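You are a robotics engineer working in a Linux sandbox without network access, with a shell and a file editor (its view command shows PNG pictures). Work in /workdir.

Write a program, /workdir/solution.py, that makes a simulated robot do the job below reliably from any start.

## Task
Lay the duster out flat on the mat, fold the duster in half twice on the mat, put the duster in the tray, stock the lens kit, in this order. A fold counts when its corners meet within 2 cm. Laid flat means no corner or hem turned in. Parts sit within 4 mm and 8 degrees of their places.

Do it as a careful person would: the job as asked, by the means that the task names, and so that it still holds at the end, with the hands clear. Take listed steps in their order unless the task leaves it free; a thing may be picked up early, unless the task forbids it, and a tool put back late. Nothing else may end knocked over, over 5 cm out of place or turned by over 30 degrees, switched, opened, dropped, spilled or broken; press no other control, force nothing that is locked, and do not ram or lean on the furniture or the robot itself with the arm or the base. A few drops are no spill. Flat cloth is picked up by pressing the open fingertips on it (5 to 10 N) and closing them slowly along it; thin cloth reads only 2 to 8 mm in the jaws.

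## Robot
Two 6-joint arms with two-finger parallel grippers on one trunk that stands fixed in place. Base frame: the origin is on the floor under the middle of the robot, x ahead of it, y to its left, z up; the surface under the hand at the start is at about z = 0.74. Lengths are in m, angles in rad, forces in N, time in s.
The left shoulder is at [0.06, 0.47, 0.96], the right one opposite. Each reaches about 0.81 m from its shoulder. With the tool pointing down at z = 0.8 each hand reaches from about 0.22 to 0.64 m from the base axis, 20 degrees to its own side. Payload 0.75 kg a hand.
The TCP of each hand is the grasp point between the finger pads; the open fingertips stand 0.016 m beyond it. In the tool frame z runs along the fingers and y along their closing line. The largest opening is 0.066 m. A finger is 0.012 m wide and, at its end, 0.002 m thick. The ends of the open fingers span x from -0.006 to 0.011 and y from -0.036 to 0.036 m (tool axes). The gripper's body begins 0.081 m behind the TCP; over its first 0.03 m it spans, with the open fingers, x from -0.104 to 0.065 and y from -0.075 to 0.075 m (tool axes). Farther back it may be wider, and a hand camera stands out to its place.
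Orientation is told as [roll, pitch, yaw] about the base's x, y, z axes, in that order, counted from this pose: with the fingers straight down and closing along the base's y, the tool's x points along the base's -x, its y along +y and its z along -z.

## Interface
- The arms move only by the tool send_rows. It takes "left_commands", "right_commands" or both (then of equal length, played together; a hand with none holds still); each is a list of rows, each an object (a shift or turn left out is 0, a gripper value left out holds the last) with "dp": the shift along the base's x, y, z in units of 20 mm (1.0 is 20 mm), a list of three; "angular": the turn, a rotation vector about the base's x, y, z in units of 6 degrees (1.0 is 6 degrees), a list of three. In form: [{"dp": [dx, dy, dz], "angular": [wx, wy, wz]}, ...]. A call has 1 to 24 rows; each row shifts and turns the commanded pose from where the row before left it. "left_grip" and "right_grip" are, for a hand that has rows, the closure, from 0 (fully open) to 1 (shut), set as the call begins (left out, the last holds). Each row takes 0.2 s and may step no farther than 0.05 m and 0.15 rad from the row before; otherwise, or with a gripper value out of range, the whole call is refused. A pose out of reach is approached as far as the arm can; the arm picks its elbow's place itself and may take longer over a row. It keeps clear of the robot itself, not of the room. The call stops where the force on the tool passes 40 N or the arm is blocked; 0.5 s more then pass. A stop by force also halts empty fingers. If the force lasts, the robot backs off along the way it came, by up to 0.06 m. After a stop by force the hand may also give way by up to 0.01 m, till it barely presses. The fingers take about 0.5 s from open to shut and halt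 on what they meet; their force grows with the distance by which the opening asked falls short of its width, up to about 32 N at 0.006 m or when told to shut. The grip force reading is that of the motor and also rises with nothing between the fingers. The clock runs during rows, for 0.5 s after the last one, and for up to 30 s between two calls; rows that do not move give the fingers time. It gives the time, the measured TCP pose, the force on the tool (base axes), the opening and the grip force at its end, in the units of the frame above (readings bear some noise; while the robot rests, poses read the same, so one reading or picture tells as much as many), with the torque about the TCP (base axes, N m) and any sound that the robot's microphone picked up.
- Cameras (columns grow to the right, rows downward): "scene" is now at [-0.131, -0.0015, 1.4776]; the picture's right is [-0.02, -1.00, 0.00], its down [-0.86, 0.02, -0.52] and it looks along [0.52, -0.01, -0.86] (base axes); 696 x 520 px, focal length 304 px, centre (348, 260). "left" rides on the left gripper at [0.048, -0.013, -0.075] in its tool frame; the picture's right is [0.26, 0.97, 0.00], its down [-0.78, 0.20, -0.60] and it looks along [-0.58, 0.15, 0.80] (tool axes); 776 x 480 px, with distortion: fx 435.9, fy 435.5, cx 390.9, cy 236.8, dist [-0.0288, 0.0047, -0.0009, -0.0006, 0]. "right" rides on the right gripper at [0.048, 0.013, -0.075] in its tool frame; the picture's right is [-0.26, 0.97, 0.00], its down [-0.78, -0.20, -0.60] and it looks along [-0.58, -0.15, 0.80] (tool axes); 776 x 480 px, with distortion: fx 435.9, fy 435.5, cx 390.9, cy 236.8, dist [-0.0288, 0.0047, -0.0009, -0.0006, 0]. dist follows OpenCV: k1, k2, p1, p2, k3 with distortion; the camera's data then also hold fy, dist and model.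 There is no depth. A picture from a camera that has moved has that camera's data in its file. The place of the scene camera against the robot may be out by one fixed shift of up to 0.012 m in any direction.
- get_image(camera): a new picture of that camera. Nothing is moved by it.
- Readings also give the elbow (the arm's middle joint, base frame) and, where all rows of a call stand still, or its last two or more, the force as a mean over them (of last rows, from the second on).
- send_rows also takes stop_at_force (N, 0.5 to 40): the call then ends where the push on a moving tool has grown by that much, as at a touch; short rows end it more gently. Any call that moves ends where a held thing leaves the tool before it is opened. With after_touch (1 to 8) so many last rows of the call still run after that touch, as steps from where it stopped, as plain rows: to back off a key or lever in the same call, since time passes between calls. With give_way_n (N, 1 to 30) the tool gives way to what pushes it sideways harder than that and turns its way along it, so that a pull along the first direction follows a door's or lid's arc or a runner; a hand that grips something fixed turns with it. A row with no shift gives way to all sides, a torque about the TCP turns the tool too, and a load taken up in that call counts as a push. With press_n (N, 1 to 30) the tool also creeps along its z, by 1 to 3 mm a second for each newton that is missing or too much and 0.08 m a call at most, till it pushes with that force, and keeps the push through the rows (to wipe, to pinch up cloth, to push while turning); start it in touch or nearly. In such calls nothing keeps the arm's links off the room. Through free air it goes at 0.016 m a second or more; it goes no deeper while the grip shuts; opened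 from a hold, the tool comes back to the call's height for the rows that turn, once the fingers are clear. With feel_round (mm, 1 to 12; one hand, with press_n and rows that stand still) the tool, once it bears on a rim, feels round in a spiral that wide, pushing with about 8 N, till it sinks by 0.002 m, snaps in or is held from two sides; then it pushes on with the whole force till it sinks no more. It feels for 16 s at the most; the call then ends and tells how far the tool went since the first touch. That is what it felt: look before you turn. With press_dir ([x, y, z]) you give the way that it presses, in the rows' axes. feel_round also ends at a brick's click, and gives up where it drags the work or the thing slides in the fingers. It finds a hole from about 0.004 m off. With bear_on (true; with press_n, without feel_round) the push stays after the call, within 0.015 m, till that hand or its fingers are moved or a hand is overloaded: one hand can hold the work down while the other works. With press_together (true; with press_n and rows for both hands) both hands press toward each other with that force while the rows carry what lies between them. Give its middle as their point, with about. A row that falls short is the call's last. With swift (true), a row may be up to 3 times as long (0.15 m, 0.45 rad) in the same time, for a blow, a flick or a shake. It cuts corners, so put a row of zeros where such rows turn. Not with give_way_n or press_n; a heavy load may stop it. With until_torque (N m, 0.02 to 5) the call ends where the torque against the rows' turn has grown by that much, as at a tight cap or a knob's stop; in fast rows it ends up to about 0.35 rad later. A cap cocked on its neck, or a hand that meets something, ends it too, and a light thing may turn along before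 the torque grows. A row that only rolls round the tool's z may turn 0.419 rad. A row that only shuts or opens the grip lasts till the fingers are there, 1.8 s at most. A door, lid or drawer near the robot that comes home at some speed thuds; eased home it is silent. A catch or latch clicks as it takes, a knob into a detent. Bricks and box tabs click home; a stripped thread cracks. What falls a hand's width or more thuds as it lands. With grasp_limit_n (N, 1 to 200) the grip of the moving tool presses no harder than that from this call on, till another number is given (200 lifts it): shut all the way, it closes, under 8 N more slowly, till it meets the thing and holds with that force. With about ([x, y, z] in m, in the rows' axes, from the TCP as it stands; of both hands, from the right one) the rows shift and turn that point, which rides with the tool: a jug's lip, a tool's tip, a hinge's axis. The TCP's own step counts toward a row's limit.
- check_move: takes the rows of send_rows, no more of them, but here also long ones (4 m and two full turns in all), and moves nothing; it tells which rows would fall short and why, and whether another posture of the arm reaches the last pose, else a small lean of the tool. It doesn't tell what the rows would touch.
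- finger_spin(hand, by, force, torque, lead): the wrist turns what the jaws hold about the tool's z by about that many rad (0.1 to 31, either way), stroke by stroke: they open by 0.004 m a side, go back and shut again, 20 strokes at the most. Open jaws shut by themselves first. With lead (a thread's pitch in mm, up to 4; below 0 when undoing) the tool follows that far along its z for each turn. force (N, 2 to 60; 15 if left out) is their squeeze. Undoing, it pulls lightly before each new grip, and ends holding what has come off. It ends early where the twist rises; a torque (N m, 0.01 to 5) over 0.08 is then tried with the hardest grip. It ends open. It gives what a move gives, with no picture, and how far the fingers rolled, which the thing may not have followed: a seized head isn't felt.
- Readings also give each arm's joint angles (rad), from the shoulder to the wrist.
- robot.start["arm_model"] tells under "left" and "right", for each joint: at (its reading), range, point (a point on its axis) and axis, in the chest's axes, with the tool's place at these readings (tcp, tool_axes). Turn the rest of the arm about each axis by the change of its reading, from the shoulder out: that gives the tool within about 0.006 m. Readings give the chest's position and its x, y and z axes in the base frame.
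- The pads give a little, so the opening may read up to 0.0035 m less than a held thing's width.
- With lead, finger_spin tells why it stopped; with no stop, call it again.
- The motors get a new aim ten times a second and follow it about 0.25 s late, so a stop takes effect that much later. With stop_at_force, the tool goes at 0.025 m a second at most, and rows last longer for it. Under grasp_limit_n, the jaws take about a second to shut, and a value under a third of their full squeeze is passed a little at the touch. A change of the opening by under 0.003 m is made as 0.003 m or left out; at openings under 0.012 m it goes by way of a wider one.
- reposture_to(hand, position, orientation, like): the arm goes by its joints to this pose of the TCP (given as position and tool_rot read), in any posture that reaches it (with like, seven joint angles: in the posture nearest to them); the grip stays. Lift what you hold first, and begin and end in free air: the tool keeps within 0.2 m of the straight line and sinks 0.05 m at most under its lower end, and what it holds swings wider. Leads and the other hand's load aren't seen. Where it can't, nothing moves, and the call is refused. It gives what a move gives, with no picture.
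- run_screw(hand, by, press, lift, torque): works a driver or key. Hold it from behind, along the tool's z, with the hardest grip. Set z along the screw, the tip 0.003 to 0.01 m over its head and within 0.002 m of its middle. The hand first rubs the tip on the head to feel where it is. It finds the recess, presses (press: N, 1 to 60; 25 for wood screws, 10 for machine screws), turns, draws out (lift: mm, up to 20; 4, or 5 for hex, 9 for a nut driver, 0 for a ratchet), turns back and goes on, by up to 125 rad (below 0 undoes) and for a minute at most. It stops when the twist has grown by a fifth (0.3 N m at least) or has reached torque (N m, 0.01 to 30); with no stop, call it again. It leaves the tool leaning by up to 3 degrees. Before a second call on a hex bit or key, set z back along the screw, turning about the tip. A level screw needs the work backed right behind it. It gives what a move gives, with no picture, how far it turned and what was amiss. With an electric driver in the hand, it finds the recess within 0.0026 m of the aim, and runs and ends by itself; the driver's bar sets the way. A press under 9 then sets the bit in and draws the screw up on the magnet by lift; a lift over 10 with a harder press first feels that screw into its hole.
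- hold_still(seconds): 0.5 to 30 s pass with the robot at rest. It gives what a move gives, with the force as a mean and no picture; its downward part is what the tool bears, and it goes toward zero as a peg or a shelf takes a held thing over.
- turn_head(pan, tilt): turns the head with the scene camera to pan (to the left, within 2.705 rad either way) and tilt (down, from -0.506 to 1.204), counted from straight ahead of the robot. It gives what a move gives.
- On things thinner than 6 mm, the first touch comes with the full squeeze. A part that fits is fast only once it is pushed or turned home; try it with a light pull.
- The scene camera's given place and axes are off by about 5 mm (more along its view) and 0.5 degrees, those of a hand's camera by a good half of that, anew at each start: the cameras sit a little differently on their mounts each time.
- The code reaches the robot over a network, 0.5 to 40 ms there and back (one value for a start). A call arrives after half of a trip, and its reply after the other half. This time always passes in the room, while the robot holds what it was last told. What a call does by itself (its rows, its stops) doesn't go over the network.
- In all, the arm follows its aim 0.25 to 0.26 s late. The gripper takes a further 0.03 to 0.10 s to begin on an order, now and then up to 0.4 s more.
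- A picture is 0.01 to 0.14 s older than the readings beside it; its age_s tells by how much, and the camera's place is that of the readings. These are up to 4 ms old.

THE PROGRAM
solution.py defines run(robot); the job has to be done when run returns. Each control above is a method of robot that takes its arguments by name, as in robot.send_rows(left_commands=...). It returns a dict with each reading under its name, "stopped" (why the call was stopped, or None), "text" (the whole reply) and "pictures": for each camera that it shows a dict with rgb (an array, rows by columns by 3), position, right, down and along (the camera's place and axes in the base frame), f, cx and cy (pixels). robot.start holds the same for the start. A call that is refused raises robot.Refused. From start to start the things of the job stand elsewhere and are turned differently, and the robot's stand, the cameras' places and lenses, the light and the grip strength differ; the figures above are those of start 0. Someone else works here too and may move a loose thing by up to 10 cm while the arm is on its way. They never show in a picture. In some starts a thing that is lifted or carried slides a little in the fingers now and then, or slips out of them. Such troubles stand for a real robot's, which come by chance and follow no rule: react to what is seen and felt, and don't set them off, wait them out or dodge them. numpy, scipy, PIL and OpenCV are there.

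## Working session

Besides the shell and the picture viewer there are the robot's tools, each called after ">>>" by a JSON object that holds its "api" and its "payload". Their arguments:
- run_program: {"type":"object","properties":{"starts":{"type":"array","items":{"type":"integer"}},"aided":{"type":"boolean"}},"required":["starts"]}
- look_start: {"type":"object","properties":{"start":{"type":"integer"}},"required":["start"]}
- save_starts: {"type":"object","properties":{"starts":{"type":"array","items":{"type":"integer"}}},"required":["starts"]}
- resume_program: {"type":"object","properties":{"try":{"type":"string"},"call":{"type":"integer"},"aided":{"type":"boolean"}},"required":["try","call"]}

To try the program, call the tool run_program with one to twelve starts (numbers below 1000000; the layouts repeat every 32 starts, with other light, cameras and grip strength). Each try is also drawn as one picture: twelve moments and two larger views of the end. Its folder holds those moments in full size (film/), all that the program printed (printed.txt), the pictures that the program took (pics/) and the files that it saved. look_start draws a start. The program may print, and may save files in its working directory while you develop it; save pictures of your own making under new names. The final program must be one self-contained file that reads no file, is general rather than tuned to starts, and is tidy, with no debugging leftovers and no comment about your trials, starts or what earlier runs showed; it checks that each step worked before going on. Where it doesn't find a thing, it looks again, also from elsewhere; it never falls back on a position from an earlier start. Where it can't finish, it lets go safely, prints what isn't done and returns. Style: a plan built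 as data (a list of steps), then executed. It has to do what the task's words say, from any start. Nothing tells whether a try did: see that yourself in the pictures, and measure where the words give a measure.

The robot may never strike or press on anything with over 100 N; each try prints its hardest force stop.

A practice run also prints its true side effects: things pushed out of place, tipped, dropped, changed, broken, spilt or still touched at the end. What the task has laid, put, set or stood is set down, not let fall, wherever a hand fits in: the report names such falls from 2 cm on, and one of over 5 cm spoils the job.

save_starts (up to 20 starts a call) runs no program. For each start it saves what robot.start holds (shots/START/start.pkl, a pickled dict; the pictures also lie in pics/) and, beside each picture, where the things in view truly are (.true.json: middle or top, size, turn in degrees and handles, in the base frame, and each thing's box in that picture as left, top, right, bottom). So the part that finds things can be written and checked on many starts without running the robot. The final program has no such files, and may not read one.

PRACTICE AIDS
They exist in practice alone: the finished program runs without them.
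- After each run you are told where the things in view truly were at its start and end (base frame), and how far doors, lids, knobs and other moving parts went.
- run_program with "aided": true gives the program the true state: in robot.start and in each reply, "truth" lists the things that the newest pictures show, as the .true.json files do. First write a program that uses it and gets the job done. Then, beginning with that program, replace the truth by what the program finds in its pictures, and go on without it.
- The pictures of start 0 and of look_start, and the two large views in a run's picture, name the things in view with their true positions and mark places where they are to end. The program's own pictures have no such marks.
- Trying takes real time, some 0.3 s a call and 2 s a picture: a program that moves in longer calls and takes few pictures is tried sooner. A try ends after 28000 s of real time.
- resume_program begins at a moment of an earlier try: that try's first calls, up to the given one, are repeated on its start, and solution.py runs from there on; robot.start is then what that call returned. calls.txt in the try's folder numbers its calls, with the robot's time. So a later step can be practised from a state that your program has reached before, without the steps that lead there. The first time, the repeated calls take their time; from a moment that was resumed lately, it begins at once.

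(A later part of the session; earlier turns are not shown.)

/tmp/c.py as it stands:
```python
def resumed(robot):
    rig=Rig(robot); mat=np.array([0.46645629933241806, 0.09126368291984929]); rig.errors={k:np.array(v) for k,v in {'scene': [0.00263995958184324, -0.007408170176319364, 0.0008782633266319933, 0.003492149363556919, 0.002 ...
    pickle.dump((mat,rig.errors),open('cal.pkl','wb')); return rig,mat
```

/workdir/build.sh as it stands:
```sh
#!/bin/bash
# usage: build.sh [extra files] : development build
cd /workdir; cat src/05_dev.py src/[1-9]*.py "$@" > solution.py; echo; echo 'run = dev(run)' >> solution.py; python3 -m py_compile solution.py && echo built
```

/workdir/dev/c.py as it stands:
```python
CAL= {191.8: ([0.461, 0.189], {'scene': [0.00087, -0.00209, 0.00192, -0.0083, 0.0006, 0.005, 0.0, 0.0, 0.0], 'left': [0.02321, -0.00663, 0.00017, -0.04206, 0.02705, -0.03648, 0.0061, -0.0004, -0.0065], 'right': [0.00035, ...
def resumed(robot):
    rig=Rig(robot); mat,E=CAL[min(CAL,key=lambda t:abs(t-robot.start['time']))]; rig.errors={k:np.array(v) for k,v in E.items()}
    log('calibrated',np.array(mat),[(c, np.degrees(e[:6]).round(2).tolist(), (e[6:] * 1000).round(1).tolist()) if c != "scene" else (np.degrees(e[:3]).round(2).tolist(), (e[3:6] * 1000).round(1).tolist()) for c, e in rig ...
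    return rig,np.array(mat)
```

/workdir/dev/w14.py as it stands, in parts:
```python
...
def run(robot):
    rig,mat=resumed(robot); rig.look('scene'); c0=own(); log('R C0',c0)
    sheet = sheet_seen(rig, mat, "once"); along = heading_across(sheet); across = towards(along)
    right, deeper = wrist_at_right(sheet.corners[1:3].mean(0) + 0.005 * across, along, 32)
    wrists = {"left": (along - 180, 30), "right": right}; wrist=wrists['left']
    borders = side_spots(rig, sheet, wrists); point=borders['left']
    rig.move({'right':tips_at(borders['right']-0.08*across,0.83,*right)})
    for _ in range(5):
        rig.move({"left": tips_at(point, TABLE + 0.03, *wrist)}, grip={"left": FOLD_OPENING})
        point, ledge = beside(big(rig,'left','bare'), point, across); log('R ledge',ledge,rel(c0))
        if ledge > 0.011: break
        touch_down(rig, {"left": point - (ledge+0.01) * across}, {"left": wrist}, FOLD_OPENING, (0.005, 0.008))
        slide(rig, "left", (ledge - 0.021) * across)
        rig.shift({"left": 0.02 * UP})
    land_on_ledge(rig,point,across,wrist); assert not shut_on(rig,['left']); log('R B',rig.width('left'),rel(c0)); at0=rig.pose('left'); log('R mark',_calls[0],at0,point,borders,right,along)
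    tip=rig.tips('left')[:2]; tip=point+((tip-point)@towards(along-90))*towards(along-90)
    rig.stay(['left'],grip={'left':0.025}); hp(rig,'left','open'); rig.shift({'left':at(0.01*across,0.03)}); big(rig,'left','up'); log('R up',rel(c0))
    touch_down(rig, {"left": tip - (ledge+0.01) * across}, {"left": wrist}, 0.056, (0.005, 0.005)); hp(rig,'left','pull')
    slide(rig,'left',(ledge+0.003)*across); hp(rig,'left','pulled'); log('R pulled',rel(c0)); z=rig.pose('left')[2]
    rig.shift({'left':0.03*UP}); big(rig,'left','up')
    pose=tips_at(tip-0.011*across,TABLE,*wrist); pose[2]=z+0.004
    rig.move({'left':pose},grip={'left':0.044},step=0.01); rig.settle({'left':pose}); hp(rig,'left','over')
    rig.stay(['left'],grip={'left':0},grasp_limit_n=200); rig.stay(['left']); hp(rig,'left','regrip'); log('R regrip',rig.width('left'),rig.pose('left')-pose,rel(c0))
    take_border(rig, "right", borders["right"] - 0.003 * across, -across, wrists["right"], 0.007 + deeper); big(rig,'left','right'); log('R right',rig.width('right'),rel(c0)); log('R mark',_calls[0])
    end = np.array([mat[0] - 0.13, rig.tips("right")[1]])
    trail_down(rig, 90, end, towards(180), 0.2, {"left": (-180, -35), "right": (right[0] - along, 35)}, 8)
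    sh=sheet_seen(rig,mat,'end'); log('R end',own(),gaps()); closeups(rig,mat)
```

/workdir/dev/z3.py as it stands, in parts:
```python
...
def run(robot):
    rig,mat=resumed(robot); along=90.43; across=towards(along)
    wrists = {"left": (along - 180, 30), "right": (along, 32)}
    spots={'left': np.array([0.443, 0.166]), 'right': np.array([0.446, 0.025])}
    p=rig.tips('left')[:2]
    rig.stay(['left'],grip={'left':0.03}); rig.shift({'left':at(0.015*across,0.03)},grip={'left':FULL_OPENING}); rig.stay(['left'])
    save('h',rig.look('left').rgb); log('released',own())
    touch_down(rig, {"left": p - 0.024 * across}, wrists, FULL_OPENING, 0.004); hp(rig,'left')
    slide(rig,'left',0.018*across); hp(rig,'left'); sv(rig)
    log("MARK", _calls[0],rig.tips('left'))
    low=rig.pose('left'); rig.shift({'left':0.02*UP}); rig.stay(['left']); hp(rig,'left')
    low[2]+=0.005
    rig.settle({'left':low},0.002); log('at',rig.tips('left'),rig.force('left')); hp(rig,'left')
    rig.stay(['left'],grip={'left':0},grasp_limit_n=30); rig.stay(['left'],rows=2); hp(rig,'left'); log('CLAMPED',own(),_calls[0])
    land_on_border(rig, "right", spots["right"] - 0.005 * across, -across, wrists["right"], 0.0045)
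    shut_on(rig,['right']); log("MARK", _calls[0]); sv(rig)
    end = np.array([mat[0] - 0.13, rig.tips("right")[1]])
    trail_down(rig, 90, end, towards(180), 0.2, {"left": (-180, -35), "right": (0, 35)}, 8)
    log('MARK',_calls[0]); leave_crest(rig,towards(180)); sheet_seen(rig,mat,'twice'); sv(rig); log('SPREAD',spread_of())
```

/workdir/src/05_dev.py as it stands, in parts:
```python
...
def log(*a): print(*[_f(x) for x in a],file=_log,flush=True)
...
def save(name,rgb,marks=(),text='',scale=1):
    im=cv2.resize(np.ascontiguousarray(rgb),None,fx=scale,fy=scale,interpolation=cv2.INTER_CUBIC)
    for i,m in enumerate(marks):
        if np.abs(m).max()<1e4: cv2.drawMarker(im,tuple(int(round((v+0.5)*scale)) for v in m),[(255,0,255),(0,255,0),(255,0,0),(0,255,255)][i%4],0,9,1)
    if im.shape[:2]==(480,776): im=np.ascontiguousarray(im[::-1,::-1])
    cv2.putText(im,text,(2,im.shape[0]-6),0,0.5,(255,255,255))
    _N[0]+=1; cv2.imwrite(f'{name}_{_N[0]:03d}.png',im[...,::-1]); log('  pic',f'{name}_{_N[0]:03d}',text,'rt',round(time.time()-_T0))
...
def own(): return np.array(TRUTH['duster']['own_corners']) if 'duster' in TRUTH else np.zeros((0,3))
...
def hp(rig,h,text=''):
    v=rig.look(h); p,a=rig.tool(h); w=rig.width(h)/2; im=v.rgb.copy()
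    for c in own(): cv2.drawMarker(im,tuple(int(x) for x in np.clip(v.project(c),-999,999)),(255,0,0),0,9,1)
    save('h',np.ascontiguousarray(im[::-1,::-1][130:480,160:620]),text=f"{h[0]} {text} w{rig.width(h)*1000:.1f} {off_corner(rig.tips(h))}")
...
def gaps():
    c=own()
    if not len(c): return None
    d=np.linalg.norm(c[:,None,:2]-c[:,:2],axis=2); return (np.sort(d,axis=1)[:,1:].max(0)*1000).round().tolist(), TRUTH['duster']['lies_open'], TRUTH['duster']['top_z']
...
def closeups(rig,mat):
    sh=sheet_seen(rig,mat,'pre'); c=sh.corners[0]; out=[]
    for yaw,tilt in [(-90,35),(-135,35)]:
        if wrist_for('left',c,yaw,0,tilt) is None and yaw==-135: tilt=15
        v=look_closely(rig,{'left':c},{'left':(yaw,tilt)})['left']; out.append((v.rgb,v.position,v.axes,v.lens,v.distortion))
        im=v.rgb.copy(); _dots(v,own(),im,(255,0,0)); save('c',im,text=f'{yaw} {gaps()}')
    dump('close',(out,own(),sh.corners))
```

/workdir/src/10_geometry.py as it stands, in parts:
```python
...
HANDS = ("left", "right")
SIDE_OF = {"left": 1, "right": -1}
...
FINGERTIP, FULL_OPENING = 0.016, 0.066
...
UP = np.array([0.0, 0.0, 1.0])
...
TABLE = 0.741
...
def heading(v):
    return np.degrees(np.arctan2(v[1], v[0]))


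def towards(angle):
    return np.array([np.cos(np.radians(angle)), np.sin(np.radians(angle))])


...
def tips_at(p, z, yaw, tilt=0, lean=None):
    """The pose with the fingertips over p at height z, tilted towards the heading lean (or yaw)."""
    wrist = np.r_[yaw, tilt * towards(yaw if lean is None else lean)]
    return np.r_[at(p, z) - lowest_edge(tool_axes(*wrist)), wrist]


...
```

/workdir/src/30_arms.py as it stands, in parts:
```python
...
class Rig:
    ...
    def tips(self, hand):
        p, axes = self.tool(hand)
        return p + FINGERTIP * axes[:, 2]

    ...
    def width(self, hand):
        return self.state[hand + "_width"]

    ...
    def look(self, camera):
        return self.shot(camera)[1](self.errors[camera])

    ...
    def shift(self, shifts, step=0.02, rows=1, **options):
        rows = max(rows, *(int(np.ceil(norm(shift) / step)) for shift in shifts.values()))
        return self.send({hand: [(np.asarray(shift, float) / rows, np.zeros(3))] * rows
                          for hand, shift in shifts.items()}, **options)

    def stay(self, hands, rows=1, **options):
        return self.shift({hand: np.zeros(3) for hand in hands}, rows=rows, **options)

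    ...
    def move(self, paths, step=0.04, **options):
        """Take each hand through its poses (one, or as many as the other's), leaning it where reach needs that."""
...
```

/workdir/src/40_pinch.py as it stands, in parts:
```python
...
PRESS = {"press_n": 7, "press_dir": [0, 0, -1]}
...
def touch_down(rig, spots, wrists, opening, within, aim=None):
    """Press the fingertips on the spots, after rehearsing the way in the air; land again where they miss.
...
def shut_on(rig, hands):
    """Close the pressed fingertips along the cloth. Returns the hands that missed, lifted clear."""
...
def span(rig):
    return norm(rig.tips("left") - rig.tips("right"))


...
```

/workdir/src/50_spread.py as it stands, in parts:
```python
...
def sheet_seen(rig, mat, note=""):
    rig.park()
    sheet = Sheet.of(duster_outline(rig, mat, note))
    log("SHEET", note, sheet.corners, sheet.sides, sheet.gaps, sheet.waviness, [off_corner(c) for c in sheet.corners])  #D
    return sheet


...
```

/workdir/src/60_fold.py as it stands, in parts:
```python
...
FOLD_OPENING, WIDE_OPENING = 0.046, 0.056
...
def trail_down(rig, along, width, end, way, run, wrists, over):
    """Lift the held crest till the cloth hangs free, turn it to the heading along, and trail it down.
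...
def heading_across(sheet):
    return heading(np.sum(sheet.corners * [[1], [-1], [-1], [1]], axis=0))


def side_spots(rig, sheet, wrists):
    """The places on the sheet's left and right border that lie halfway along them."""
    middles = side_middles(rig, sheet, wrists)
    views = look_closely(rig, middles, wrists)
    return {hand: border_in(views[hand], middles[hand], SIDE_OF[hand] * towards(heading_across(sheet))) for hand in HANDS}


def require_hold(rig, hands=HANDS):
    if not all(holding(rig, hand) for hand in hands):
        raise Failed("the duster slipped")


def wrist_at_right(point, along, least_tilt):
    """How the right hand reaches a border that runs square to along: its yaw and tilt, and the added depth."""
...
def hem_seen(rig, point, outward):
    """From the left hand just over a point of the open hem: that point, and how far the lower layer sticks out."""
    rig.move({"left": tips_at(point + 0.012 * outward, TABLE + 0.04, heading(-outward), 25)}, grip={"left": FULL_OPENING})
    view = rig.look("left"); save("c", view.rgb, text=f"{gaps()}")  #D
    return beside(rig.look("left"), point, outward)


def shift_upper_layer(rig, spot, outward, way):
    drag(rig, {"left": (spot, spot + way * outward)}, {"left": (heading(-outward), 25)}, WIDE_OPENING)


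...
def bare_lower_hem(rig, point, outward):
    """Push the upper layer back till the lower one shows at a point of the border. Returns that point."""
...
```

>>> {"api": "run_program", "payload": {"starts": [34,41,62,40,53,32,33,36,46,49,50,51], "aided": true}}

```text
start 34: the program ran to its end; ended at 793 s after 599 calls; force stops 0; side effects: none; picture: runs/101_start34/film.png
truly, at the start (base frame, m): duster middle [0.551, 0.108, 0.761], its own corners [[0.515, 0.182, 0.741], [0.577, 0.123, 0.75], [0.607, -0.019, 0.741], [0.642, 0.106, 0.741]], 22% lying open; mat top [0.513, 0.089, 0.741], turned -90.0 degrees; tray top [0.453, -0.236, 0.744], turned -90.0 degrees; lens spray bottle middle [0.444, -0.391, 0.788], turned 132.0 degrees; lens brush middle [0.662, -0.441, 0.79], turned -110.0 degrees; air blower middle [0.713, -0.398, 0.79], turned -99.0 degrees; swab tube middle [0.37, -0.423, 0.78], turned 1.0 degrees; tray middle [0.485, -0.236, 0.752], turned -90.0 degrees
truly, at the end (base frame, m): duster middle [0.459, -0.252, 0.75], its own corners [[0.381, -0.195, 0.745], [0.363, -0.185, 0.749], [0.362, -0.186, 0.749], [0.385, -0.211, 0.748]], 26% lying open; mat top [0.513, 0.089, 0.741], turned -90.0 degrees; tray top [0.452, -0.236, 0.744], turned -90.0 degrees; lens spray bottle middle [0.593, -0.156, 0.792], turned 153.0 degrees; lens brush middle [0.593, -0.206, 0.794], turned -57.0 degrees; air blower middle [0.713, -0.398, 0.79], turned -99.0 degrees; swab tube middle [0.37, -0.423, 0.78], turned 1.0 degrees; tray middle [0.484, -0.236, 0.752], turned -90.0 degrees; leaflet middle [0.878, -0.143, 0.873], turned -91.0 degrees; thumb nut middle [0.398, 0.434, 0.747], turned -90.0 degrees; screw terminal middle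 [0.373, 0.584, 0.756], turned -90.0 degrees; thumb nut middle [0.433, 0.499, 0.747], turned -90.0 degrees; screw terminal middle [0.373, 0.616, 0.756], turned -90.0 degrees; thumb nut middle [0.473, 0.434, 0.747], turned -90.0 degrees; supply module middle [0.523, 0.544, 0.761], turned -95.0 degrees
EXC

start 41: the program ran to its end; ended at 818 s after 599 calls; force stops 0; side effects: lens cloth is still touched; picture: runs/101_start41/film.png
truly, at the start (base frame, m): duster middle [0.536, 0.074, 0.763], its own corners [[0.495, 0.157, 0.741], [0.557, 0.097, 0.753], [0.559, -0.057, 0.742], [0.603, 0.064, 0.741]], 17% lying open; mat top [0.513, 0.089, 0.741], turned -90.0 degrees; tray top [0.453, -0.236, 0.744], turned -90.0 degrees; lens spray bottle middle [0.34, -0.385, 0.788], turned -128.0 degrees; lens brush middle [0.706, -0.423, 0.79], turned -57.0 degrees; air blower middle [0.59, -0.414, 0.79], turned -75.0 degrees; swab tube middle [0.459, -0.435, 0.78], turned 20.0 degrees; tray middle [0.485, -0.236, 0.752], turned -90.0 degrees; thumb nut middle [0.398, 0.434, 0.747], turned -90.0 degrees
truly, at the end (base frame, m): duster middle [0.359, -0.084, 1.25], its own corners [[0.412, -0.087, 1.052], [0.428, -0.051, 1.213], [0.408, -0.057, 1.389], [0.339, -0.135, 1.146]], 13% lying open; mat top [0.513, 0.089, 0.741], turned -90.0 degrees; tray top [0.453, -0.236, 0.744], turned -90.0 degrees; lens spray bottle middle [0.34, -0.385, 0.788], turned -128.0 degrees; lens brush middle [0.706, -0.423, 0.79], turned -57.0 degrees; air blower middle [0.59, -0.414, 0.79], turned -75.0 degrees; swab tube middle [0.459, -0.435, 0.78], turned 20.0 degrees; tray middle [0.485, -0.236, 0.752], turned -90.0 degrees; thumb nut middle [0.398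, 0.434, 0.747], turned -90.0 degrees; thumb nut middle [0.473, 0.434, 0.747], turned -90.0 degrees
EXC

start 62: the program ran to its end; ended at 786 s after 599 calls; force stops 0; side effects: lens blower is still touched; picture: runs/101_start62/film.png
truly, at the start (base frame, m): duster middle [0.494, 0.23, 0.762], its own corners [[0.465, 0.326, 0.741], [0.517, 0.25, 0.758], [0.569, 0.114, 0.741], [0.407, 0.165, 0.746]], 24% lying open; mat top [0.463, 0.289, 0.741], turned -90.0 degrees; tray top [0.403, -0.036, 0.744], turned -90.0 degrees; lens spray bottle middle [0.296, -0.193, 0.788], turned 57.0 degrees; lens brush middle [0.572, -0.243, 0.79], turned -87.0 degrees; air blower middle [0.407, -0.235, 0.79], turned -28.0 degrees; swab tube middle [0.505, -0.21, 0.78], turned -75.0 degrees; tray middle [0.435, -0.036, 0.752], turned -90.0 degrees
truly, at the end (base frame, m): duster middle [0.419, -0.057, 0.749], its own corners [[0.345, 0.02, 0.745], [0.35, 0.021, 0.745], [0.348, 0.024, 0.748], [0.329, -0.007, 0.745]], 25% lying open; mat top [0.463, 0.289, 0.741], turned -90.0 degrees; tray top [0.401, -0.042, 0.744], turned -90.0 degrees; lens spray bottle middle [0.541, 0.039, 0.792], turned 103.0 degrees; lens brush middle [0.541, -0.011, 0.794], turned -74.0 degrees; air blower middle [0.541, -0.066, 0.794], turned -20.0 degrees; swab tube middle [0.505, -0.21, 0.78], turned -75.0 degrees; tray middle [0.433, -0.042, 0.752], turned -90.0 degrees; leaflet middle [0.774, -0.044, 0.873], turned -88.0 degrees; thumb nut middle [0.348, 0.634, 0.747], turned -90.0 degrees; thumb nut middle [0.423, 0.634, 0.747], turned -90.0 degrees; thumb nut middle [0.383, 0.699, 0.747], turned -90.0 degrees
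EXC

start 40: the program ran to its end; ended at 864 s after 599 calls; force stops 0; side effects: lens cloth is still touched; picture: runs/101_start40/film.png
truly, at the start (base frame, m): duster middle [0.472, 0.224, 0.763], its own corners [[0.415, 0.292, 0.741], [0.485, 0.228, 0.746], [0.571, 0.125, 0.741], [0.444, 0.181, 0.741]], 19% lying open; mat top [0.513, 0.239, 0.741], turned -90.0 degrees; tray top [0.453, -0.086, 0.744], turned -90.0 degrees; lens spray bottle middle [0.515, -0.266, 0.788], turned -111.0 degrees; lens brush middle [0.654, -0.163, 0.79], turned -60.0 degrees; air blower middle [0.416, -0.238, 0.79], turned 22.0 degrees; swab tube middle [0.533, -0.32, 0.78], turned -174.0 degrees; tray middle [0.485, -0.086, 0.752], turned -90.0 degrees
truly, at the end (base frame, m): duster middle [0.373, 0.048, 1.279], its own corners [[0.404, 0.086, 1.396], [0.439, 0.053, 1.14], [0.396, 0.097, 1.4], [0.408, 0.102, 1.146]], 10% lying open; mat top [0.513, 0.239, 0.741], turned -90.0 degrees; tray top [0.453, -0.086, 0.744], turned -90.0 degrees; lens spray bottle middle [0.515, -0.266, 0.788], turned -111.0 degrees; lens brush middle [0.654, -0.163, 0.79], turned -60.0 degrees; air blower middle [0.416, -0.238, 0.79], turned 22.0 degrees; swab tube middle [0.533, -0.32, 0.78], turned -174.0 degrees; tray middle [0.485, -0.086, 0.752], turned -90.0 degrees
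the duster slipped
EXC

start 53: the program ran to its end; ended at 658 s after 514 calls; force stops 0; side effects: none; picture: runs/101_start53/film.png
truly, at the start (base frame, m): duster middle [0.458, 0.179, 0.761], its own corners [[0.445, 0.271, 0.741], [0.486, 0.191, 0.744], [0.434, 0.049, 0.742], [0.455, 0.188, 0.779]], 16% lying open; mat top [0.463, 0.139, 0.741], turned -90.0 degrees; tray top [0.403, -0.186, 0.744], turned -90.0 degrees; lens spray bottle middle [0.501, -0.388, 0.788], turned -150.0 degrees; lens brush middle [0.529, -0.328, 0.79], turned -73.0 degrees; air blower middle [0.427, -0.366, 0.79], turned 2.0 degrees; swab tube middle [0.296, -0.332, 0.78], turned -143.0 degrees; tray middle [0.435, -0.186, 0.752], turned -90.0 degrees
truly, at the end (base frame, m): duster middle [0.415, -0.175, 0.748], its own corners [[0.345, -0.101, 0.745], [0.335, -0.097, 0.745], [0.352, -0.096, 0.753], [0.35, -0.096, 0.745]], 27% lying open; mat top [0.463, 0.139, 0.741], turned -90.0 degrees; tray top [0.404, -0.186, 0.744], turned -90.0 degrees; lens spray bottle middle [0.544, -0.106, 0.792], turned -123.0 degrees; lens brush middle [0.545, -0.156, 0.794], turned 14.0 degrees; air blower middle [0.544, -0.21, 0.794], turned 26.0 degrees; swab tube middle [0.545, -0.268, 0.784], turned -119.0 degrees; thumb nut middle [0.348, 0.484, 0.747], turned -90.0 degrees; thumb nut middle [0.383, 0.549, 0.747], turned -90.0 degrees; thumb nut middle [0.423, 0.484, 0.747], turned -90.0 degrees; screw terminal middle [0.323, 0.634, 0.756], turned -90.0 degrees; screw terminal middle [0.323, 0.666, 0.756], turned -90.0 degrees; supply module middle [0.473, 0.594, 0.761], turned -95.0 degrees; clamp bar middle [0.538, 0.489, 0.744], turned 0.0 degrees

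start 32: the program ran to its end; ended at 758 s after 561 calls; force stops 0; side effects: none; picture: runs/101_start32/film.png
truly, at the start (base frame, m): duster middle [0.465, 0.035, 0.756], its own corners [[0.46, 0.122, 0.741], [0.512, 0.048, 0.754], [0.449, -0.105, 0.743], [0.418, 0.025, 0.745]], 19% lying open; mat top [0.463, 0.089, 0.741], turned -90.0 degrees; tray top [0.403, -0.236, 0.744], turned -90.0 degrees; lens spray bottle middle [0.498, -0.416, 0.788], turned -163.0 degrees; lens brush middle [0.546, -0.381, 0.79], turned -57.0 degrees; air blower middle [0.737, -0.421, 0.79], turned 53.0 degrees; swab tube middle [0.309, -0.417, 0.78], turned 154.0 degrees; tray middle [0.435, -0.236, 0.752], turned -90.0 degrees; thumb nut middle [0.348, 0.434, 0.747], turned -90.0 degrees; thumb nut middle [0.423, 0.434, 0.747], turned -90.0 degrees
truly, at the end (base frame, m): duster middle [0.419, -0.238, 0.75], its own corners [[0.345, -0.167, 0.746], [0.358, -0.186, 0.766], [0.332, -0.176, 0.745], [0.334, -0.165, 0.745]], 26% lying open; mat top [0.463, 0.089, 0.741], turned -90.0 degrees; tray top [0.405, -0.234, 0.744], turned -90.0 degrees; lens spray bottle middle [0.546, -0.154, 0.792], turned -137.0 degrees; lens brush middle [0.546, -0.205, 0.794], turned -19.0 degrees; air blower middle [0.544, -0.26, 0.794], turned 93.0 degrees; swab tube middle [0.545, -0.317, 0.784], turned -159.0 degrees; thumb nut middle [0.348, 0.434, 0.747], turned -90.0 degrees; screw terminal middle [0.323, 0.584, 0.756], turned -90.0 degrees; thumb nut middle [0.383, 0.499, 0.747], turned -90.0 degrees; screw terminal middle [0.323, 0.616, 0.756], turned -90.0 degrees; thumb nut middle [0.423, 0.434, 0.747], turned -90.0 degrees; supply module middle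 [0.473, 0.544, 0.761], turned -95.0 degrees; clamp bar middle [0.538, 0.439, 0.744], turned 0.0 degrees; backup battery middle [0.573, 0.544, 0.761], turned -86.0 degrees
the swab tube is not in its hole

start 33: the program ran to its end; ended at 641 s after 496 calls; force stops 0; side effects: none; picture: runs/101_start33/film.png
truly, at the start (base frame, m): duster middle [0.448, 0.166, 0.763], its own corners [[0.369, 0.222, 0.741], [0.459, 0.182, 0.742], [0.532, 0.06, 0.741], [0.54, 0.192, 0.742]], 20% lying open; mat top [0.463, 0.189, 0.741], turned -90.0 degrees; tray top [0.403, -0.136, 0.744], turned -90.0 degrees; lens spray bottle middle [0.439, -0.324, 0.788], turned 95.0 degrees; lens brush middle [0.584, -0.278, 0.79], turned -62.0 degrees; air blower middle [0.647, -0.208, 0.79], turned 89.0 degrees; swab tube middle [0.651, -0.292, 0.78], turned 47.0 degrees; tray middle [0.435, -0.136, 0.752], turned -90.0 degrees
truly, at the end (base frame, m): duster middle [0.415, -0.145, 0.757], its own corners [[0.339, -0.051, 0.75], [0.35, -0.048, 0.745], [0.376, -0.09, 0.745], [0.364, -0.094, 0.747]], 24% lying open; mat top [0.463, 0.189, 0.741], turned -90.0 degrees; tray top [0.404, -0.14, 0.744], turned -89.0 degrees; lens spray bottle middle [0.543, -0.057, 0.792], turned 114.0 degrees; lens brush middle [0.544, -0.108, 0.794], turned -25.0 degrees; air blower middle [0.543, -0.164, 0.794], turned 120.0 degrees; swab tube middle [0.545, -0.22, 0.784], turned 88.0 degrees; thumb nut middle [0.348, 0.534, 0.747], turned -90.0 degrees; thumb nut middle [0.423, 0.534, 0.747], turned -90.0 degrees; thumb nut middle [0.383, 0.599, 0.747], turned -90.0 degrees; screw terminal middle [0.323, 0.684, 0.756], turned -90.0 degrees; screw terminal middle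 [0.323, 0.716, 0.756], turned -90.0 degrees; supply module middle [0.473, 0.644, 0.761], turned -95.0 degrees; clamp bar middle [0.538, 0.539, 0.744], turned 0.0 degrees
the duster's edge is not where it was

start 36: the program ran to its end; ended at 767 s after 599 calls; force stops 0; side effects: none; picture: runs/101_start36/film.png
truly, at the start (base frame, m): duster middle [0.477, 0.146, 0.76], its own corners [[0.47, 0.228, 0.741], [0.515, 0.163, 0.741], [0.456, 0.003, 0.743], [0.536, 0.152, 0.742]], 21% lying open; mat top [0.463, 0.189, 0.741], turned -90.0 degrees; tray top [0.403, -0.136, 0.744], turned -90.0 degrees; lens spray bottle middle [0.651, -0.227, 0.788], turned -163.0 degrees; lens brush middle [0.651, -0.314, 0.79], turned -60.0 degrees; air blower middle [0.402, -0.309, 0.79], turned -78.0 degrees; swab tube middle [0.541, -0.339, 0.78], turned -107.0 degrees; tray middle [0.435, -0.136, 0.752], turned -90.0 degrees
truly, at the end (base frame, m): duster middle [0.395, 0.096, 0.747], its own corners [[0.486, 0.132, 0.743], [0.472, 0.181, 0.753], [0.474, 0.176, 0.741], [0.459, 0.155, 0.742]], 27% lying open; mat top [0.463, 0.189, 0.741], turned -90.0 degrees; tray top [0.404, -0.139, 0.744], turned -89.0 degrees; lens spray bottle middle [0.651, -0.227, 0.788], turned -163.0 degrees; lens brush middle [0.651, -0.314, 0.79], turned -60.0 degrees; air blower middle [0.402, -0.309, 0.79], turned -78.0 degrees; swab tube middle [0.541, -0.339, 0.78], turned -107.0 degrees; tray middle [0.436, -0.139, 0.752], turned -89.0 degrees; thumb nut middle [0.348, 0.534, 0.747], turned -90.0 degrees; thumb nut middle [0.423, 0.534, 0.747], turned -90.0 degrees; thumb nut middle [0.383, 0.599, 0.747], turned -90.0 degrees; screw terminal middle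 [0.323, 0.684, 0.756], turned -90.0 degrees; screw terminal middle [0.323, 0.716, 0.756], turned -90.0 degrees; supply module middle [0.473, 0.644, 0.761], turned -95.0 degrees; clamp bar middle [0.538, 0.539, 0.744], turned 0.0 degrees
EXC

start 46: the program ran to its end; ended at 659 s after 520 calls; force stops 0; side effects: none; picture: runs/101_start46/film.png
truly, at the start (base frame, m): duster middle [0.509, 0.165, 0.761], its own corners [[0.508, 0.244, 0.741], [0.549, 0.175, 0.741], [0.508, 0.023, 0.741], [0.456, 0.162, 0.742]], 20% lying open; mat top [0.463, 0.189, 0.741], turned -90.0 degrees; tray top [0.403, -0.136, 0.744], turned -90.0 degrees; lens spray bottle middle [0.441, -0.347, 0.788], turned 104.0 degrees; lens brush middle [0.614, -0.277, 0.79], turned -124.0 degrees; air blower middle [0.531, -0.345, 0.79], turned -158.0 degrees; swab tube middle [0.404, -0.297, 0.78], turned -96.0 degrees; tray middle [0.435, -0.136, 0.752], turned -90.0 degrees; leaflet middle [0.77, -0.078, 0.873], turned -97.0 degrees
truly, at the end (base frame, m): duster middle [0.408, -0.148, 0.75], its own corners [[0.34, -0.076, 0.747], [0.326, -0.101, 0.745], [0.326, -0.07, 0.746], [0.33, -0.072, 0.747]], 25% lying open; mat top [0.463, 0.189, 0.741], turned -90.0 degrees; tray top [0.398, -0.149, 0.744], turned -92.0 degrees; lens spray bottle middle [0.541, -0.074, 0.792], turned 78.0 degrees; lens brush middle [0.538, -0.124, 0.794], turned -78.0 degrees; air blower middle [0.536, -0.18, 0.794], turned -141.0 degrees; swab tube middle [0.535, -0.235, 0.784], turned -66.0 degrees; thumb nut middle [0.348, 0.534, 0.747], turned -90.0 degrees; thumb nut middle [0.423, 0.534, 0.747], turned -90.0 degrees; thumb nut middle [0.383, 0.599, 0.747],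 turned -90.0 degrees; screw terminal middle [0.323, 0.684, 0.756], turned -90.0 degrees; supply module middle [0.473, 0.644, 0.761], turned -95.0 degrees; clamp bar middle [0.538, 0.539, 0.744], turned 0.0 degrees
the lower layer does not show

start 49: the program ran to its end; ended at 765 s after 599 calls; force stops 0; side effects: lens cloth is still touched; picture: runs/101_start49/film.png
truly, at the start (base frame, m): duster middle [0.43, 0.106, 0.763], its own corners [[0.381, 0.177, 0.741], [0.452, 0.125, 0.743], [0.518, 0.008, 0.741], [0.396, 0.082, 0.794]], 17% lying open; tray top [0.403, -0.236, 0.744], turned -90.0 degrees; lens spray bottle middle [0.598, -0.444, 0.788], turned -29.0 degrees; lens brush middle [0.63, -0.372, 0.79], turned -103.0 degrees; air blower middle [0.359, -0.412, 0.79], turned -36.0 degrees; swab tube middle [0.623, -0.249, 0.78], turned -29.0 degrees; tray middle [0.435, -0.236, 0.752], turned -90.0 degrees; leaflet middle [0.777, -0.229, 0.873], turned -96.0 degrees
truly, at the end (base frame, m): duster middle [0.429, 0.081, 0.743], its own corners [[0.298, -0.075, 0.741], [0.292, 0.232, 0.741], [0.576, 0.234, 0.747], [0.587, -0.069, 0.745]], 89% lying open; mat top [0.463, 0.089, 0.741], turned -90.0 degrees; tray top [0.403, -0.236, 0.744], turned -90.0 degrees; lens spray bottle middle [0.598, -0.444, 0.788], turned -29.0 degrees; lens brush middle [0.63, -0.372, 0.79], turned -103.0 degrees; air blower middle [0.359, -0.412, 0.79], turned -36.0 degrees; swab tube middle [0.623, -0.249, 0.78], turned -29.0 degrees; thumb nut middle [0.348, 0.434, 0.747], turned -90.0 degrees; tray middle [0.435, -0.236, 0.752], turned -90.0 degrees; thumb nut middle [0.423, 0.434, 0.747], turned -90.0 degrees; thumb nut middle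 [0.383, 0.499, 0.747], turned -90.0 degrees; supply module middle [0.473, 0.544, 0.761], turned -95.0 degrees; screw terminal middle [0.323, 0.584, 0.756], turned -90.0 degrees; screw terminal middle [0.323, 0.616, 0.756], turned -90.0 degrees; backup battery middle [0.573, 0.544, 0.761], turned -86.0 degrees
the lower layer does not show
EXC

start 50: the program ran to its end; ended at 795 s after 599 calls; force stops 1, the hardest at 44 N; side effects: lens cloth is still touched; picture: runs/101_start50/film.png
truly, at the start (base frame, m): duster middle [0.42, 0.132, 0.758], its own corners [[0.376, 0.205, 0.741], [0.445, 0.152, 0.741], [0.522, 0.035, 0.741], [0.367, 0.088, 0.741]], 21% lying open; mat top [0.463, 0.189, 0.741], turned -90.0 degrees; tray top [0.403, -0.136, 0.744], turned -90.0 degrees; lens spray bottle middle [0.516, -0.298, 0.788], turned -175.0 degrees; lens brush middle [0.608, -0.312, 0.79], turned -59.0 degrees; air blower middle [0.381, -0.335, 0.79], turned -177.0 degrees; swab tube middle [0.441, -0.304, 0.78], turned 21.0 degrees; tray middle [0.435, -0.136, 0.752], turned -90.0 degrees
truly, at the end (base frame, m): duster middle [0.323, 0.209, 0.748], its own corners [[0.41, 0.18, 0.741], [0.325, -0.001, 0.741], [0.493, 0.264, 0.749], [0.218, 0.394, 0.726]], 61% lying open; mat top [0.463, 0.189, 0.741], turned -90.0 degrees; lens spray bottle middle [0.516, -0.298, 0.788], turned -175.0 degrees; lens brush middle [0.608, -0.312, 0.79], turned -59.0 degrees; air blower middle [0.381, -0.335, 0.79], turned -177.0 degrees; swab tube middle [0.441, -0.304, 0.78], turned 21.0 degrees; tray middle [0.436, -0.138, 0.752], turned -89.0 degrees; thumb nut middle [0.423, 0.534, 0.747], turned -90.0 degrees; clamp bar middle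 [0.538, 0.539, 0.744], turned 0.0 degrees; thumb nut middle [0.348, 0.534, 0.747], turned -90.0 degrees; thumb nut middle [0.383, 0.599, 0.747], turned -90.0 degrees; leaflet middle [0.779, -0.042, 0.873], turned -95.0 degrees; lens wipe carton middle [0.883, 0.299, 0.757], turned -87.0 degrees; supply module middle [0.473, 0.644, 0.761], turned -95.0 degrees; backup battery middle [0.573, 0.644, 0.761], turned -86.0 degrees
EXC

start 51: the program ran to its end; ended at 580 s after 432 calls; force stops 0; side effects: none; picture: runs/101_start51/film.png
truly, at the start (base frame, m): duster middle [0.415, 0.164, 0.76], its own corners [[0.396, 0.244, 0.741], [0.448, 0.173, 0.741], [0.419, 0.023, 0.741], [0.492, 0.141, 0.741]], 22% lying open; mat top [0.463, 0.189, 0.741], turned -90.0 degrees; tray top [0.403, -0.136, 0.744], turned -90.0 degrees; lens spray bottle middle [0.736, -0.311, 0.788], turned 121.0 degrees; lens brush middle [0.471, -0.355, 0.79], turned -102.0 degrees; air blower middle [0.301, -0.322, 0.79], turned -39.0 degrees; swab tube middle [0.66, -0.261, 0.78], turned -6.0 degrees; tray middle [0.435, -0.136, 0.752], turned -90.0 degrees
truly, at the end (base frame, m): duster middle [0.407, -0.131, 0.751], its own corners [[0.322, -0.073, 0.747], [0.358, -0.081, 0.748], [0.325, -0.064, 0.745], [0.302, -0.07, 0.755]], 27% lying open; mat top [0.463, 0.189, 0.741], turned -90.0 degrees; tray top [0.406, -0.139, 0.744], turned -89.0 degrees; lens spray bottle middle [0.545, -0.056, 0.792], turned 109.0 degrees; lens brush middle [0.546, -0.107, 0.794], turned -60.0 degrees; air blower middle [0.547, -0.161, 0.794], turned -7.0 degrees; swab tube middle [0.549, -0.219, 0.784], turned 23.0 degrees; thumb nut middle [0.348, 0.534, 0.747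], turned -90.0 degrees; thumb nut middle [0.423, 0.534, 0.747], turned -90.0 degrees; thumb nut middle [0.383, 0.599, 0.747], turned -90.0 degrees; screw terminal middle [0.323, 0.684, 0.756], turned -90.0 degrees; screw terminal middle [0.323, 0.716, 0.756], turned -90.0 degrees; supply module middle [0.473, 0.644, 0.761], turned -95.0 degrees; clamp bar middle [0.538, 0.539, 0.744], turned 0.0 degrees
```

```bash
cd /workdir; python3 dev/f3.py 101 v | cut -c1-330; python3 dev/f4.py 101 | grep shut; grep -H -E "^(DONE|TAKEN)" runs/101_start*/log.txt | grep -E "again|TAKEN|tray" | cut -c10-150
```

```text
32 
 flat@156 F1(-10,0)(-1,1) e0:0 e1:0 bare:0 bare:7(-12,-5)(5,-1) bare:16(-13,-6)(11,1) lw4.1/4.4 rw3.8/31.3 
     shut (-13,-3) (-14,2) (17,2) (10,-2)  hung (24,-9,14) (1,-1,3) (-12,-6,9) down (-10,-13) (-4,-1) (-13,0) 
     end Tf(-10,-13,23) Bf(-4,-1,2) Tn(-13,0) max 16 !492 the swab tube is not FAILED:tube
33 
 flat@133 F1(-1,7)(3,2) e0:0 e1:0 bare:0 bare:8(-3,2)(8,1) bare:18(-3,1)(11,2) !240 the duster's edge is not FAILED:again bare:30(-16,-17)(17,-1) lw1.7/19.4 rw3.1/29.1 
     shut (-12,3) (-14,3) (17,-4) (10,-1)  hung (22,-9,33) (11,8,0) (-34,-44,7) down (-34,5) (0,23) (-33,-47) 
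     end Tf(-35,4,3) Bf(0,23,4) Tn(-31,-47) max 76 FAILED:blower
34 
 flat@166 F1(-8,22)(-4,6) e0:0 e1:0 FAILED:once 
 flat@343 F1(-2,16)(-1,2) e0:0 e1:0 bare:0 bare:6(-5,10)(6,2) bare:11(-1,2)(9,2) bare:14(1,-4)(17,5) lw2.0/6.7 rw2.0/12.5 
     shut (-28,-22) (-14,-4) (19,2) (21,-15)  hung (9,-41,26) (11,-7,1) (-22,-40,2) down (-22,-15) (-2,6) (-12,-30) 
     end Tf(-25,-14,4) Bf(-1,5,2) Tn(-11,-30) max 36
36 
 flat@456 F1(2,2)(8,6) e0:0 e1:0 bare:0 bare:13(-1,3)(19,8) bare:18(-2,2)(26,9) lw2.0/5.3 rw2.0/11.0 
     shut (-8,-5) (-10,-1) (38,23) (29,14)  hung (20,-59,-9) (31,-11,3) (-5,-20,14) down (11,-44) (-2,5) (-15,-21) 
     end Tf(12,-44,2) Bf(-2,5,12) Tn(-15,-21) max 50
40 
 flat@196 !246 the duster slipped FAILED:once
41
46 
 flat@192 F1(1,-1)(9,0) e0:0 e1:0 bare:0 bare:6(1,-1)(15,-1) bare:9(1,-1)(19,0) bare:11(1,-1)(20,0) bare:9(1,-1)(23,0) !309 the lower layer does not FAILED:again bare:18(1,-1)(22,-1) lw2.1/18.9 rw2.1/4.9 
     shut (-15,-1) (-10,2) (18,3) (9,1)  hung (-3,-18,3) (-2,-6,-2) (-19,13,29) down (1,-7) (0,2) (-31,2) 
     end Tf(1,-7,2) Bf(0,3,2) Tn(-31,3) max 33
49 
 flat@149 F1(-3,17)(1,1) e0:0 e1:3 bare:0 bare:6(0,4)(8,2) bare:13(-1,2)(15,5) bare:14(-1,2)(18,7) bare:12(-1,2)(24,11) !266 the lower layer does not FAILED:again bare:14(-2,1)(29,13) bare:14 lw0.0/0.8 rw8.4/3.1 lw2.1/24.1 
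     shut (-28,10) (-30,18) (14,-1) (8,-3)  hung (28,26,32) (14,34,29) (-7,5,18) down (-21,31) (-20,36) (-16,6) 
     end Tf(-21,31,2) Bf(-20,36,0) Tn(-15,6) max 41 FAILED:again
50 
 flat@365 F1(-6,20)(-2,-4) e0:0 e1:0 bare:0 bare:3(-10,18)(1,-1) bare:15(-4,3)(10,-3) lw2.0/32.8 rw4.3/9.8 
     shut (-19,4) (-22,12) (17,-2) (13,-4)  hung (17,-2,6) (-1,18,4) (-12,-13,2) down (12,9) (8,29) (-1,-1) 
     end Tf(12,9,1) Bf(8,29,0) Tn(-2,-1) max 31 FAILED:again
51 
 flat@146 F1(-4,9)(-1,0) e0:0 e1:0 bare:0 bare:3(-8,5)(6,2) bare:11(-13,2)(13,2) bare:15(-13,2)(15,3) lw3.0/5.7 rw1.8/22.4 
     shut (-12,3) (-15,5) (16,4) (10,1)  hung (8,-37,0) (5,6,4) (-15,-41,4) down (11,-31) (-3,7) (2,-30) 
     end Tf(7,-31,2) Bf(-4,7,1) Tn(1,-30) max 39
53 
 flat@223 F1(-4,7)(1,3) e0:0 e1:0 bare:0 bare:13(-5,5)(12,0) bare:17(-5,5)(16,0) lw1.9/6.4 rw4.1/24.2 
     shut (-9,-7) (-14,3) (18,2) (9,-3)  hung (21,-29,1) (1,0,3) (-3,-27,-4) down (10,-9) (1,13) (3,-17) 
     end Tf(10,-9,9) Bf(1,13,0) Tn(4,-16) max 29
62 
 flat@301 F1(1,-3)(2,2) e0:5 e1:0 bare:3 bare:16(-2,-2)(7,3) lw2.2/18.3 rw1.8/23.8 
     shut (-15,-6) (-15,-8) (15,7) (14,3)  hung (9,-6,2) (4,-2,-1) (-15,13,34) down (3,4) (3,1) (-26,17) 
     end Tf(3,4,6) Bf(3,2,1) Tn(-25,18) max 32
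    shut (20,0) (-11,2) (-13,0) (19,-2) hung dz -7 -9 down (-10,0)(-1,1) end (-10,0)(-1,1)
    shut (14,0) (-20,4) (-15,2) (18,-2) hung dz 0 -2 down (0,6)(3,2) end (-1,7)(3,2)
    shut (19,7) (-15,2) (-19,-7) (15,0) hung dz 1 -10 down (-8,22)(-4,6) end (-8,22)(-4,6)
    shut (16,2) (-13,1) (-17,1) (20,-4) hung dz 3 1 down (-2,16)(-1,2) end (-2,16)(-1,2)
    shut (20,4) (-17,2) (-19,2) (18,0) hung dz 3 -4 down (2,2)(8,5) end (2,2)(8,6)
    shut (18,3) (-13,3) (-14,1) (18,-2) hung dz -8 -12 down (1,-1)(9,0) end (1,-1)(9,0)
    shut (15,0) (-19,5) (-16,2) (19,-2) hung dz 1 -3 down (-3,17)(1,0) end (-3,17)(1,1)
    shut (18,6) (-16,6) (-10,-7) (15,0) hung dz 1 -8 down (-5,20)(-1,-5) end (-6,20)(-2,-4)
    shut (17,4) (-16,5) (-17,-3) (12,0) hung dz -2 -7 down (-4,8)(-1,0) end (-4,9)(-1,0)
    shut (17,5) (-18,0) (-18,-2) (15,-2) hung dz -2 -6 down (-3,7)(1,3) end (-4,7)(1,3)
    shut (18,3) (-17,2) (-23,-9) (13,3) hung dz 0 -12 down (1,-3)(3,2) end (1,-3)(2,2)
start32/log.txt:DONE fold the duster again 369.8 301 [[13.0, 13.0, 16.0], 0.27, 0.764]
start32/log.txt:TAKEN [[20.0, 26.0, 29.0], 0.25, 0.77]
start32/log.txt:DONE put the duster in the tray 443.0 355 [[24.0, 28.0, 33.0], 0.26, 0.787]
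start33/log.txt:DONE fold the duster again 382.1 305 [[51.0, 56.0, 77.0], 0.26, 0.788]
start33/log.txt:TAKEN [[43.0, 53.0, 72.0], 0.24, 0.777]
start33/log.txt:DONE put the duster in the tray 425.0 331 [[13.0, 50.0, 54.0], 0.24, 0.798]
start34/log.txt:DONE fold the duster again 661.9 506 [[21.0, 32.0, 36.0], 0.26, 0.781]
start34/log.txt:TAKEN [[21.0, 34.0, 35.0], 0.25, 0.776]
start34/log.txt:DONE put the duster in the tray 705.4 532 [[16.0, 34.0, 34.0], 0.26, 0.777]
start36/log.txt:DONE fold the duster again 757.8 591 [[35.0, 46.0, 51.0], 0.27, 0.781]
start46/log.txt:DONE fold the duster again 471.4 375 [[31.0, 31.0, 34.0], 0.27, 0.769]
start46/log.txt:TAKEN [[28.0, 30.0, 30.0], 0.23, 0.776]
start46/log.txt:DONE put the duster in the tray 509.1 401 [[29.0, 30.0, 32.0], 0.25, 0.789]
start51/log.txt:DONE fold the duster again 385.5 292 [[8.0, 37.0, 40.0], 0.27, 0.772]
start51/log.txt:TAKEN [[8.0, 35.0, 35.0], 0.24, 0.779]
start51/log.txt:DONE put the duster in the tray 428.5 318 [[36.0, 37.0, 57.0], 0.27, 0.778]
start53/log.txt:DONE fold the duster again 456.2 364 [[13.0, 24.0, 29.0], 0.27, 0.762]
start53/log.txt:TAKEN [[13.0, 23.0, 24.0], 0.25, 0.768]
start53/log.txt:DONE put the duster in the tray 493.9 390 [[10.0, 15.0, 16.0], 0.27, 0.775]
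start62/log.txt:DONE fold the duster again 578.2 442 [[31.0, 31.0, 32.0], 0.26, 0.775]
start62/log.txt:TAKEN [[31.0, 34.0, 35.0], 0.23, 0.77]
start62/log.txt:DONE put the duster in the tray 623.4 468 [[31.0, 34.0, 37.0], 0.25, 0.782]
```

```bash
cd /workdir; cat /tmp/c.py | cut -c1-200; cat > dev/w16.py <<'E'
MAXCALLS[0]=220
def rel(c0): return ((own()-c0)[:,:2]*1000).round().astype(int).tolist()
def run(robot):
    rig,mat=resumed(robot); rig.look('scene'); c0=own(); log('R C0',c0)
    sheet = sheet_seen(rig, mat, "once")
    along = heading_across(sheet)
    outward = {hand: SIDE_OF[hand] * towards(along) for hand in HANDS}
    right, deeper = wrist_at_right(sheet.corners[1:3].mean(0) + 0.005 * towards(along), along, 32)
    wrists = {"left": (along - 180, 30), "right": right}
    borders = side_spots(rig, sheet, wrists)
    rig.move({"right": tips_at(borders["right"] + 0.08 * outward["right"], 0.83, *right)})
    out=outward['left']
    b = bare_lower_hem(rig, borders["left"], out)
    _,ledge=hem_seen(rig,b,out)
    touch_down(rig, {'left': b-0.008*out}, wrists, FOLD_OPENING, {"left": (0.0018, 0.002)})
    rig.stay(['left'], grip={'left':0}, grasp_limit_n=30, **PRESS)
    hp(rig,'left','fin'); log('R fin',rig.width('left'),rel(c0))
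    rig.shift({'left':0.004*UP})
    rig.stay(['left'], grip={'left':0.02}, grasp_limit_n=200)
    rig.shift({'left':0.03*UP})
    rig.move({"left": tips_at(b + 0.012 * out, TABLE + 0.04, heading(-out), 25)}, grip={"left": FULL_OPENING})
    save('c',rig.look('left').rgb,text='released'); rig.look('scene'); log('R released',rel(c0))
    shift_upper_layer(rig, b-(ledge+0.011)*out, out, ledge)
    rig.move({"left": tips_at(b + 0.012 * out, TABLE + 0.04, heading(-out), 25)}, grip={"left": FULL_OPENING})
    save('c',rig.look('left').rgb,text='pulled'); rig.look('scene'); log('R pulled',rel(c0))
    view=rig.look('right'); 
    touch_down(rig, {'left': b-0.012*out,'right':borders['right']-(0.008+deeper)*outward['right']}, wrists, FOLD_OPENING, {"left": (0.003, 0.002),'right':(0.004,0.002)})
    shut_on(rig,HANDS); rig.look('scene'); log('R shut',rel(c0))
    require_hold(rig)
    end = np.array([mat[0] - 0.13, rig.tips("right")[1]])
    trail_down(rig, 90, span(rig)+0.002, end, towards(180), 0.2, {"left": (-180, -35), "right": (right[0] - along, 35)}, 8)
    sheet_seen(rig, mat, "end"); log("R end", own(), gaps()); closeups(rig, mat)
E
./build.sh /tmp/c.py dev/w16.py
```

```text
def resumed(robot):
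    rig=Rig(robot); mat=np.array([0.46645629933241806, 0.09126368291984929]); rig.errors={k:np.array(v) for k,v in {'scene': [0.00263995958184324, -0.007408170176319364, 0.0008782633266319933, 0.00349
    pickle.dump((mat,rig.errors),open('cal.pkl','wb')); return rig,mat


built
```

>>> {"api": "resume_program", "payload": {"try": "072_start3", "call": 160, "aided": true}}

```text
start 3: the program ran to its end; ended at 325 s after 115 calls; force stops 0; side effects: none; picture: runs/102_start3/film.png
truly, at the start (base frame, m): duster middle [0.411, 0.043, 0.76], its own corners [[0.383, 0.104, 0.741], [0.418, 0.064, 0.759], [0.461, -0.078, 0.742], [0.361, 0.016, 0.746]], 20% lying open; mat top [0.463, 0.089, 0.741], turned -90.0 degrees; tray top [0.403, -0.236, 0.744], turned -90.0 degrees; lens spray bottle middle [0.622, -0.447, 0.788], turned 27.0 degrees; lens brush middle [0.629, -0.357, 0.79], turned -71.0 degrees; air blower middle [0.317, -0.422, 0.79], turned -60.0 degrees; swab tube middle [0.501, -0.386, 0.78], turned 1.0 degrees; tray middle [0.435, -0.236, 0.752], turned -90.0 degrees
truly, at the end (base frame, m): duster middle [0.397, 0.077, 0.746], its own corners [[0.452, 0.174, 0.743], [0.468, 0.138, 0.744], [0.443, 0.159, 0.741], [0.485, 0.134, 0.741]], 27% lying open; mat top [0.463, 0.089, 0.741], turned -90.0 degrees; tray top [0.403, -0.236, 0.744], turned -90.0 degrees; lens spray bottle middle [0.622, -0.447, 0.788], turned 27.0 degrees; lens brush middle [0.629, -0.357, 0.79], turned -71.0 degrees; air blower middle [0.317, -0.422, 0.79], turned -60.0 degrees; swab tube middle [0.501, -0.386, 0.78], turned 1.0 degrees; clamp bar middle [0.538, 0.439, 0.744], turned 0.0 degrees; thumb nut middle [0.423, 0.434, 0.747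], turned -90.0 degrees; thumb nut middle [0.348, 0.434, 0.747], turned -90.0 degrees; thumb nut middle [0.383, 0.499, 0.747], turned -90.0 degrees; backup battery middle [0.573, 0.544, 0.761], turned -86.0 degrees; supply module middle [0.473, 0.544, 0.761], turned -95.0 degrees; lens wipe carton middle [0.883, 0.199, 0.757], turned -87.0 degrees; ferrule carton middle [0.888, 0.359, 0.777], turned -95.0 degrees; tray middle [0.435, -0.236, 0.752], turned -90.0 degrees
```

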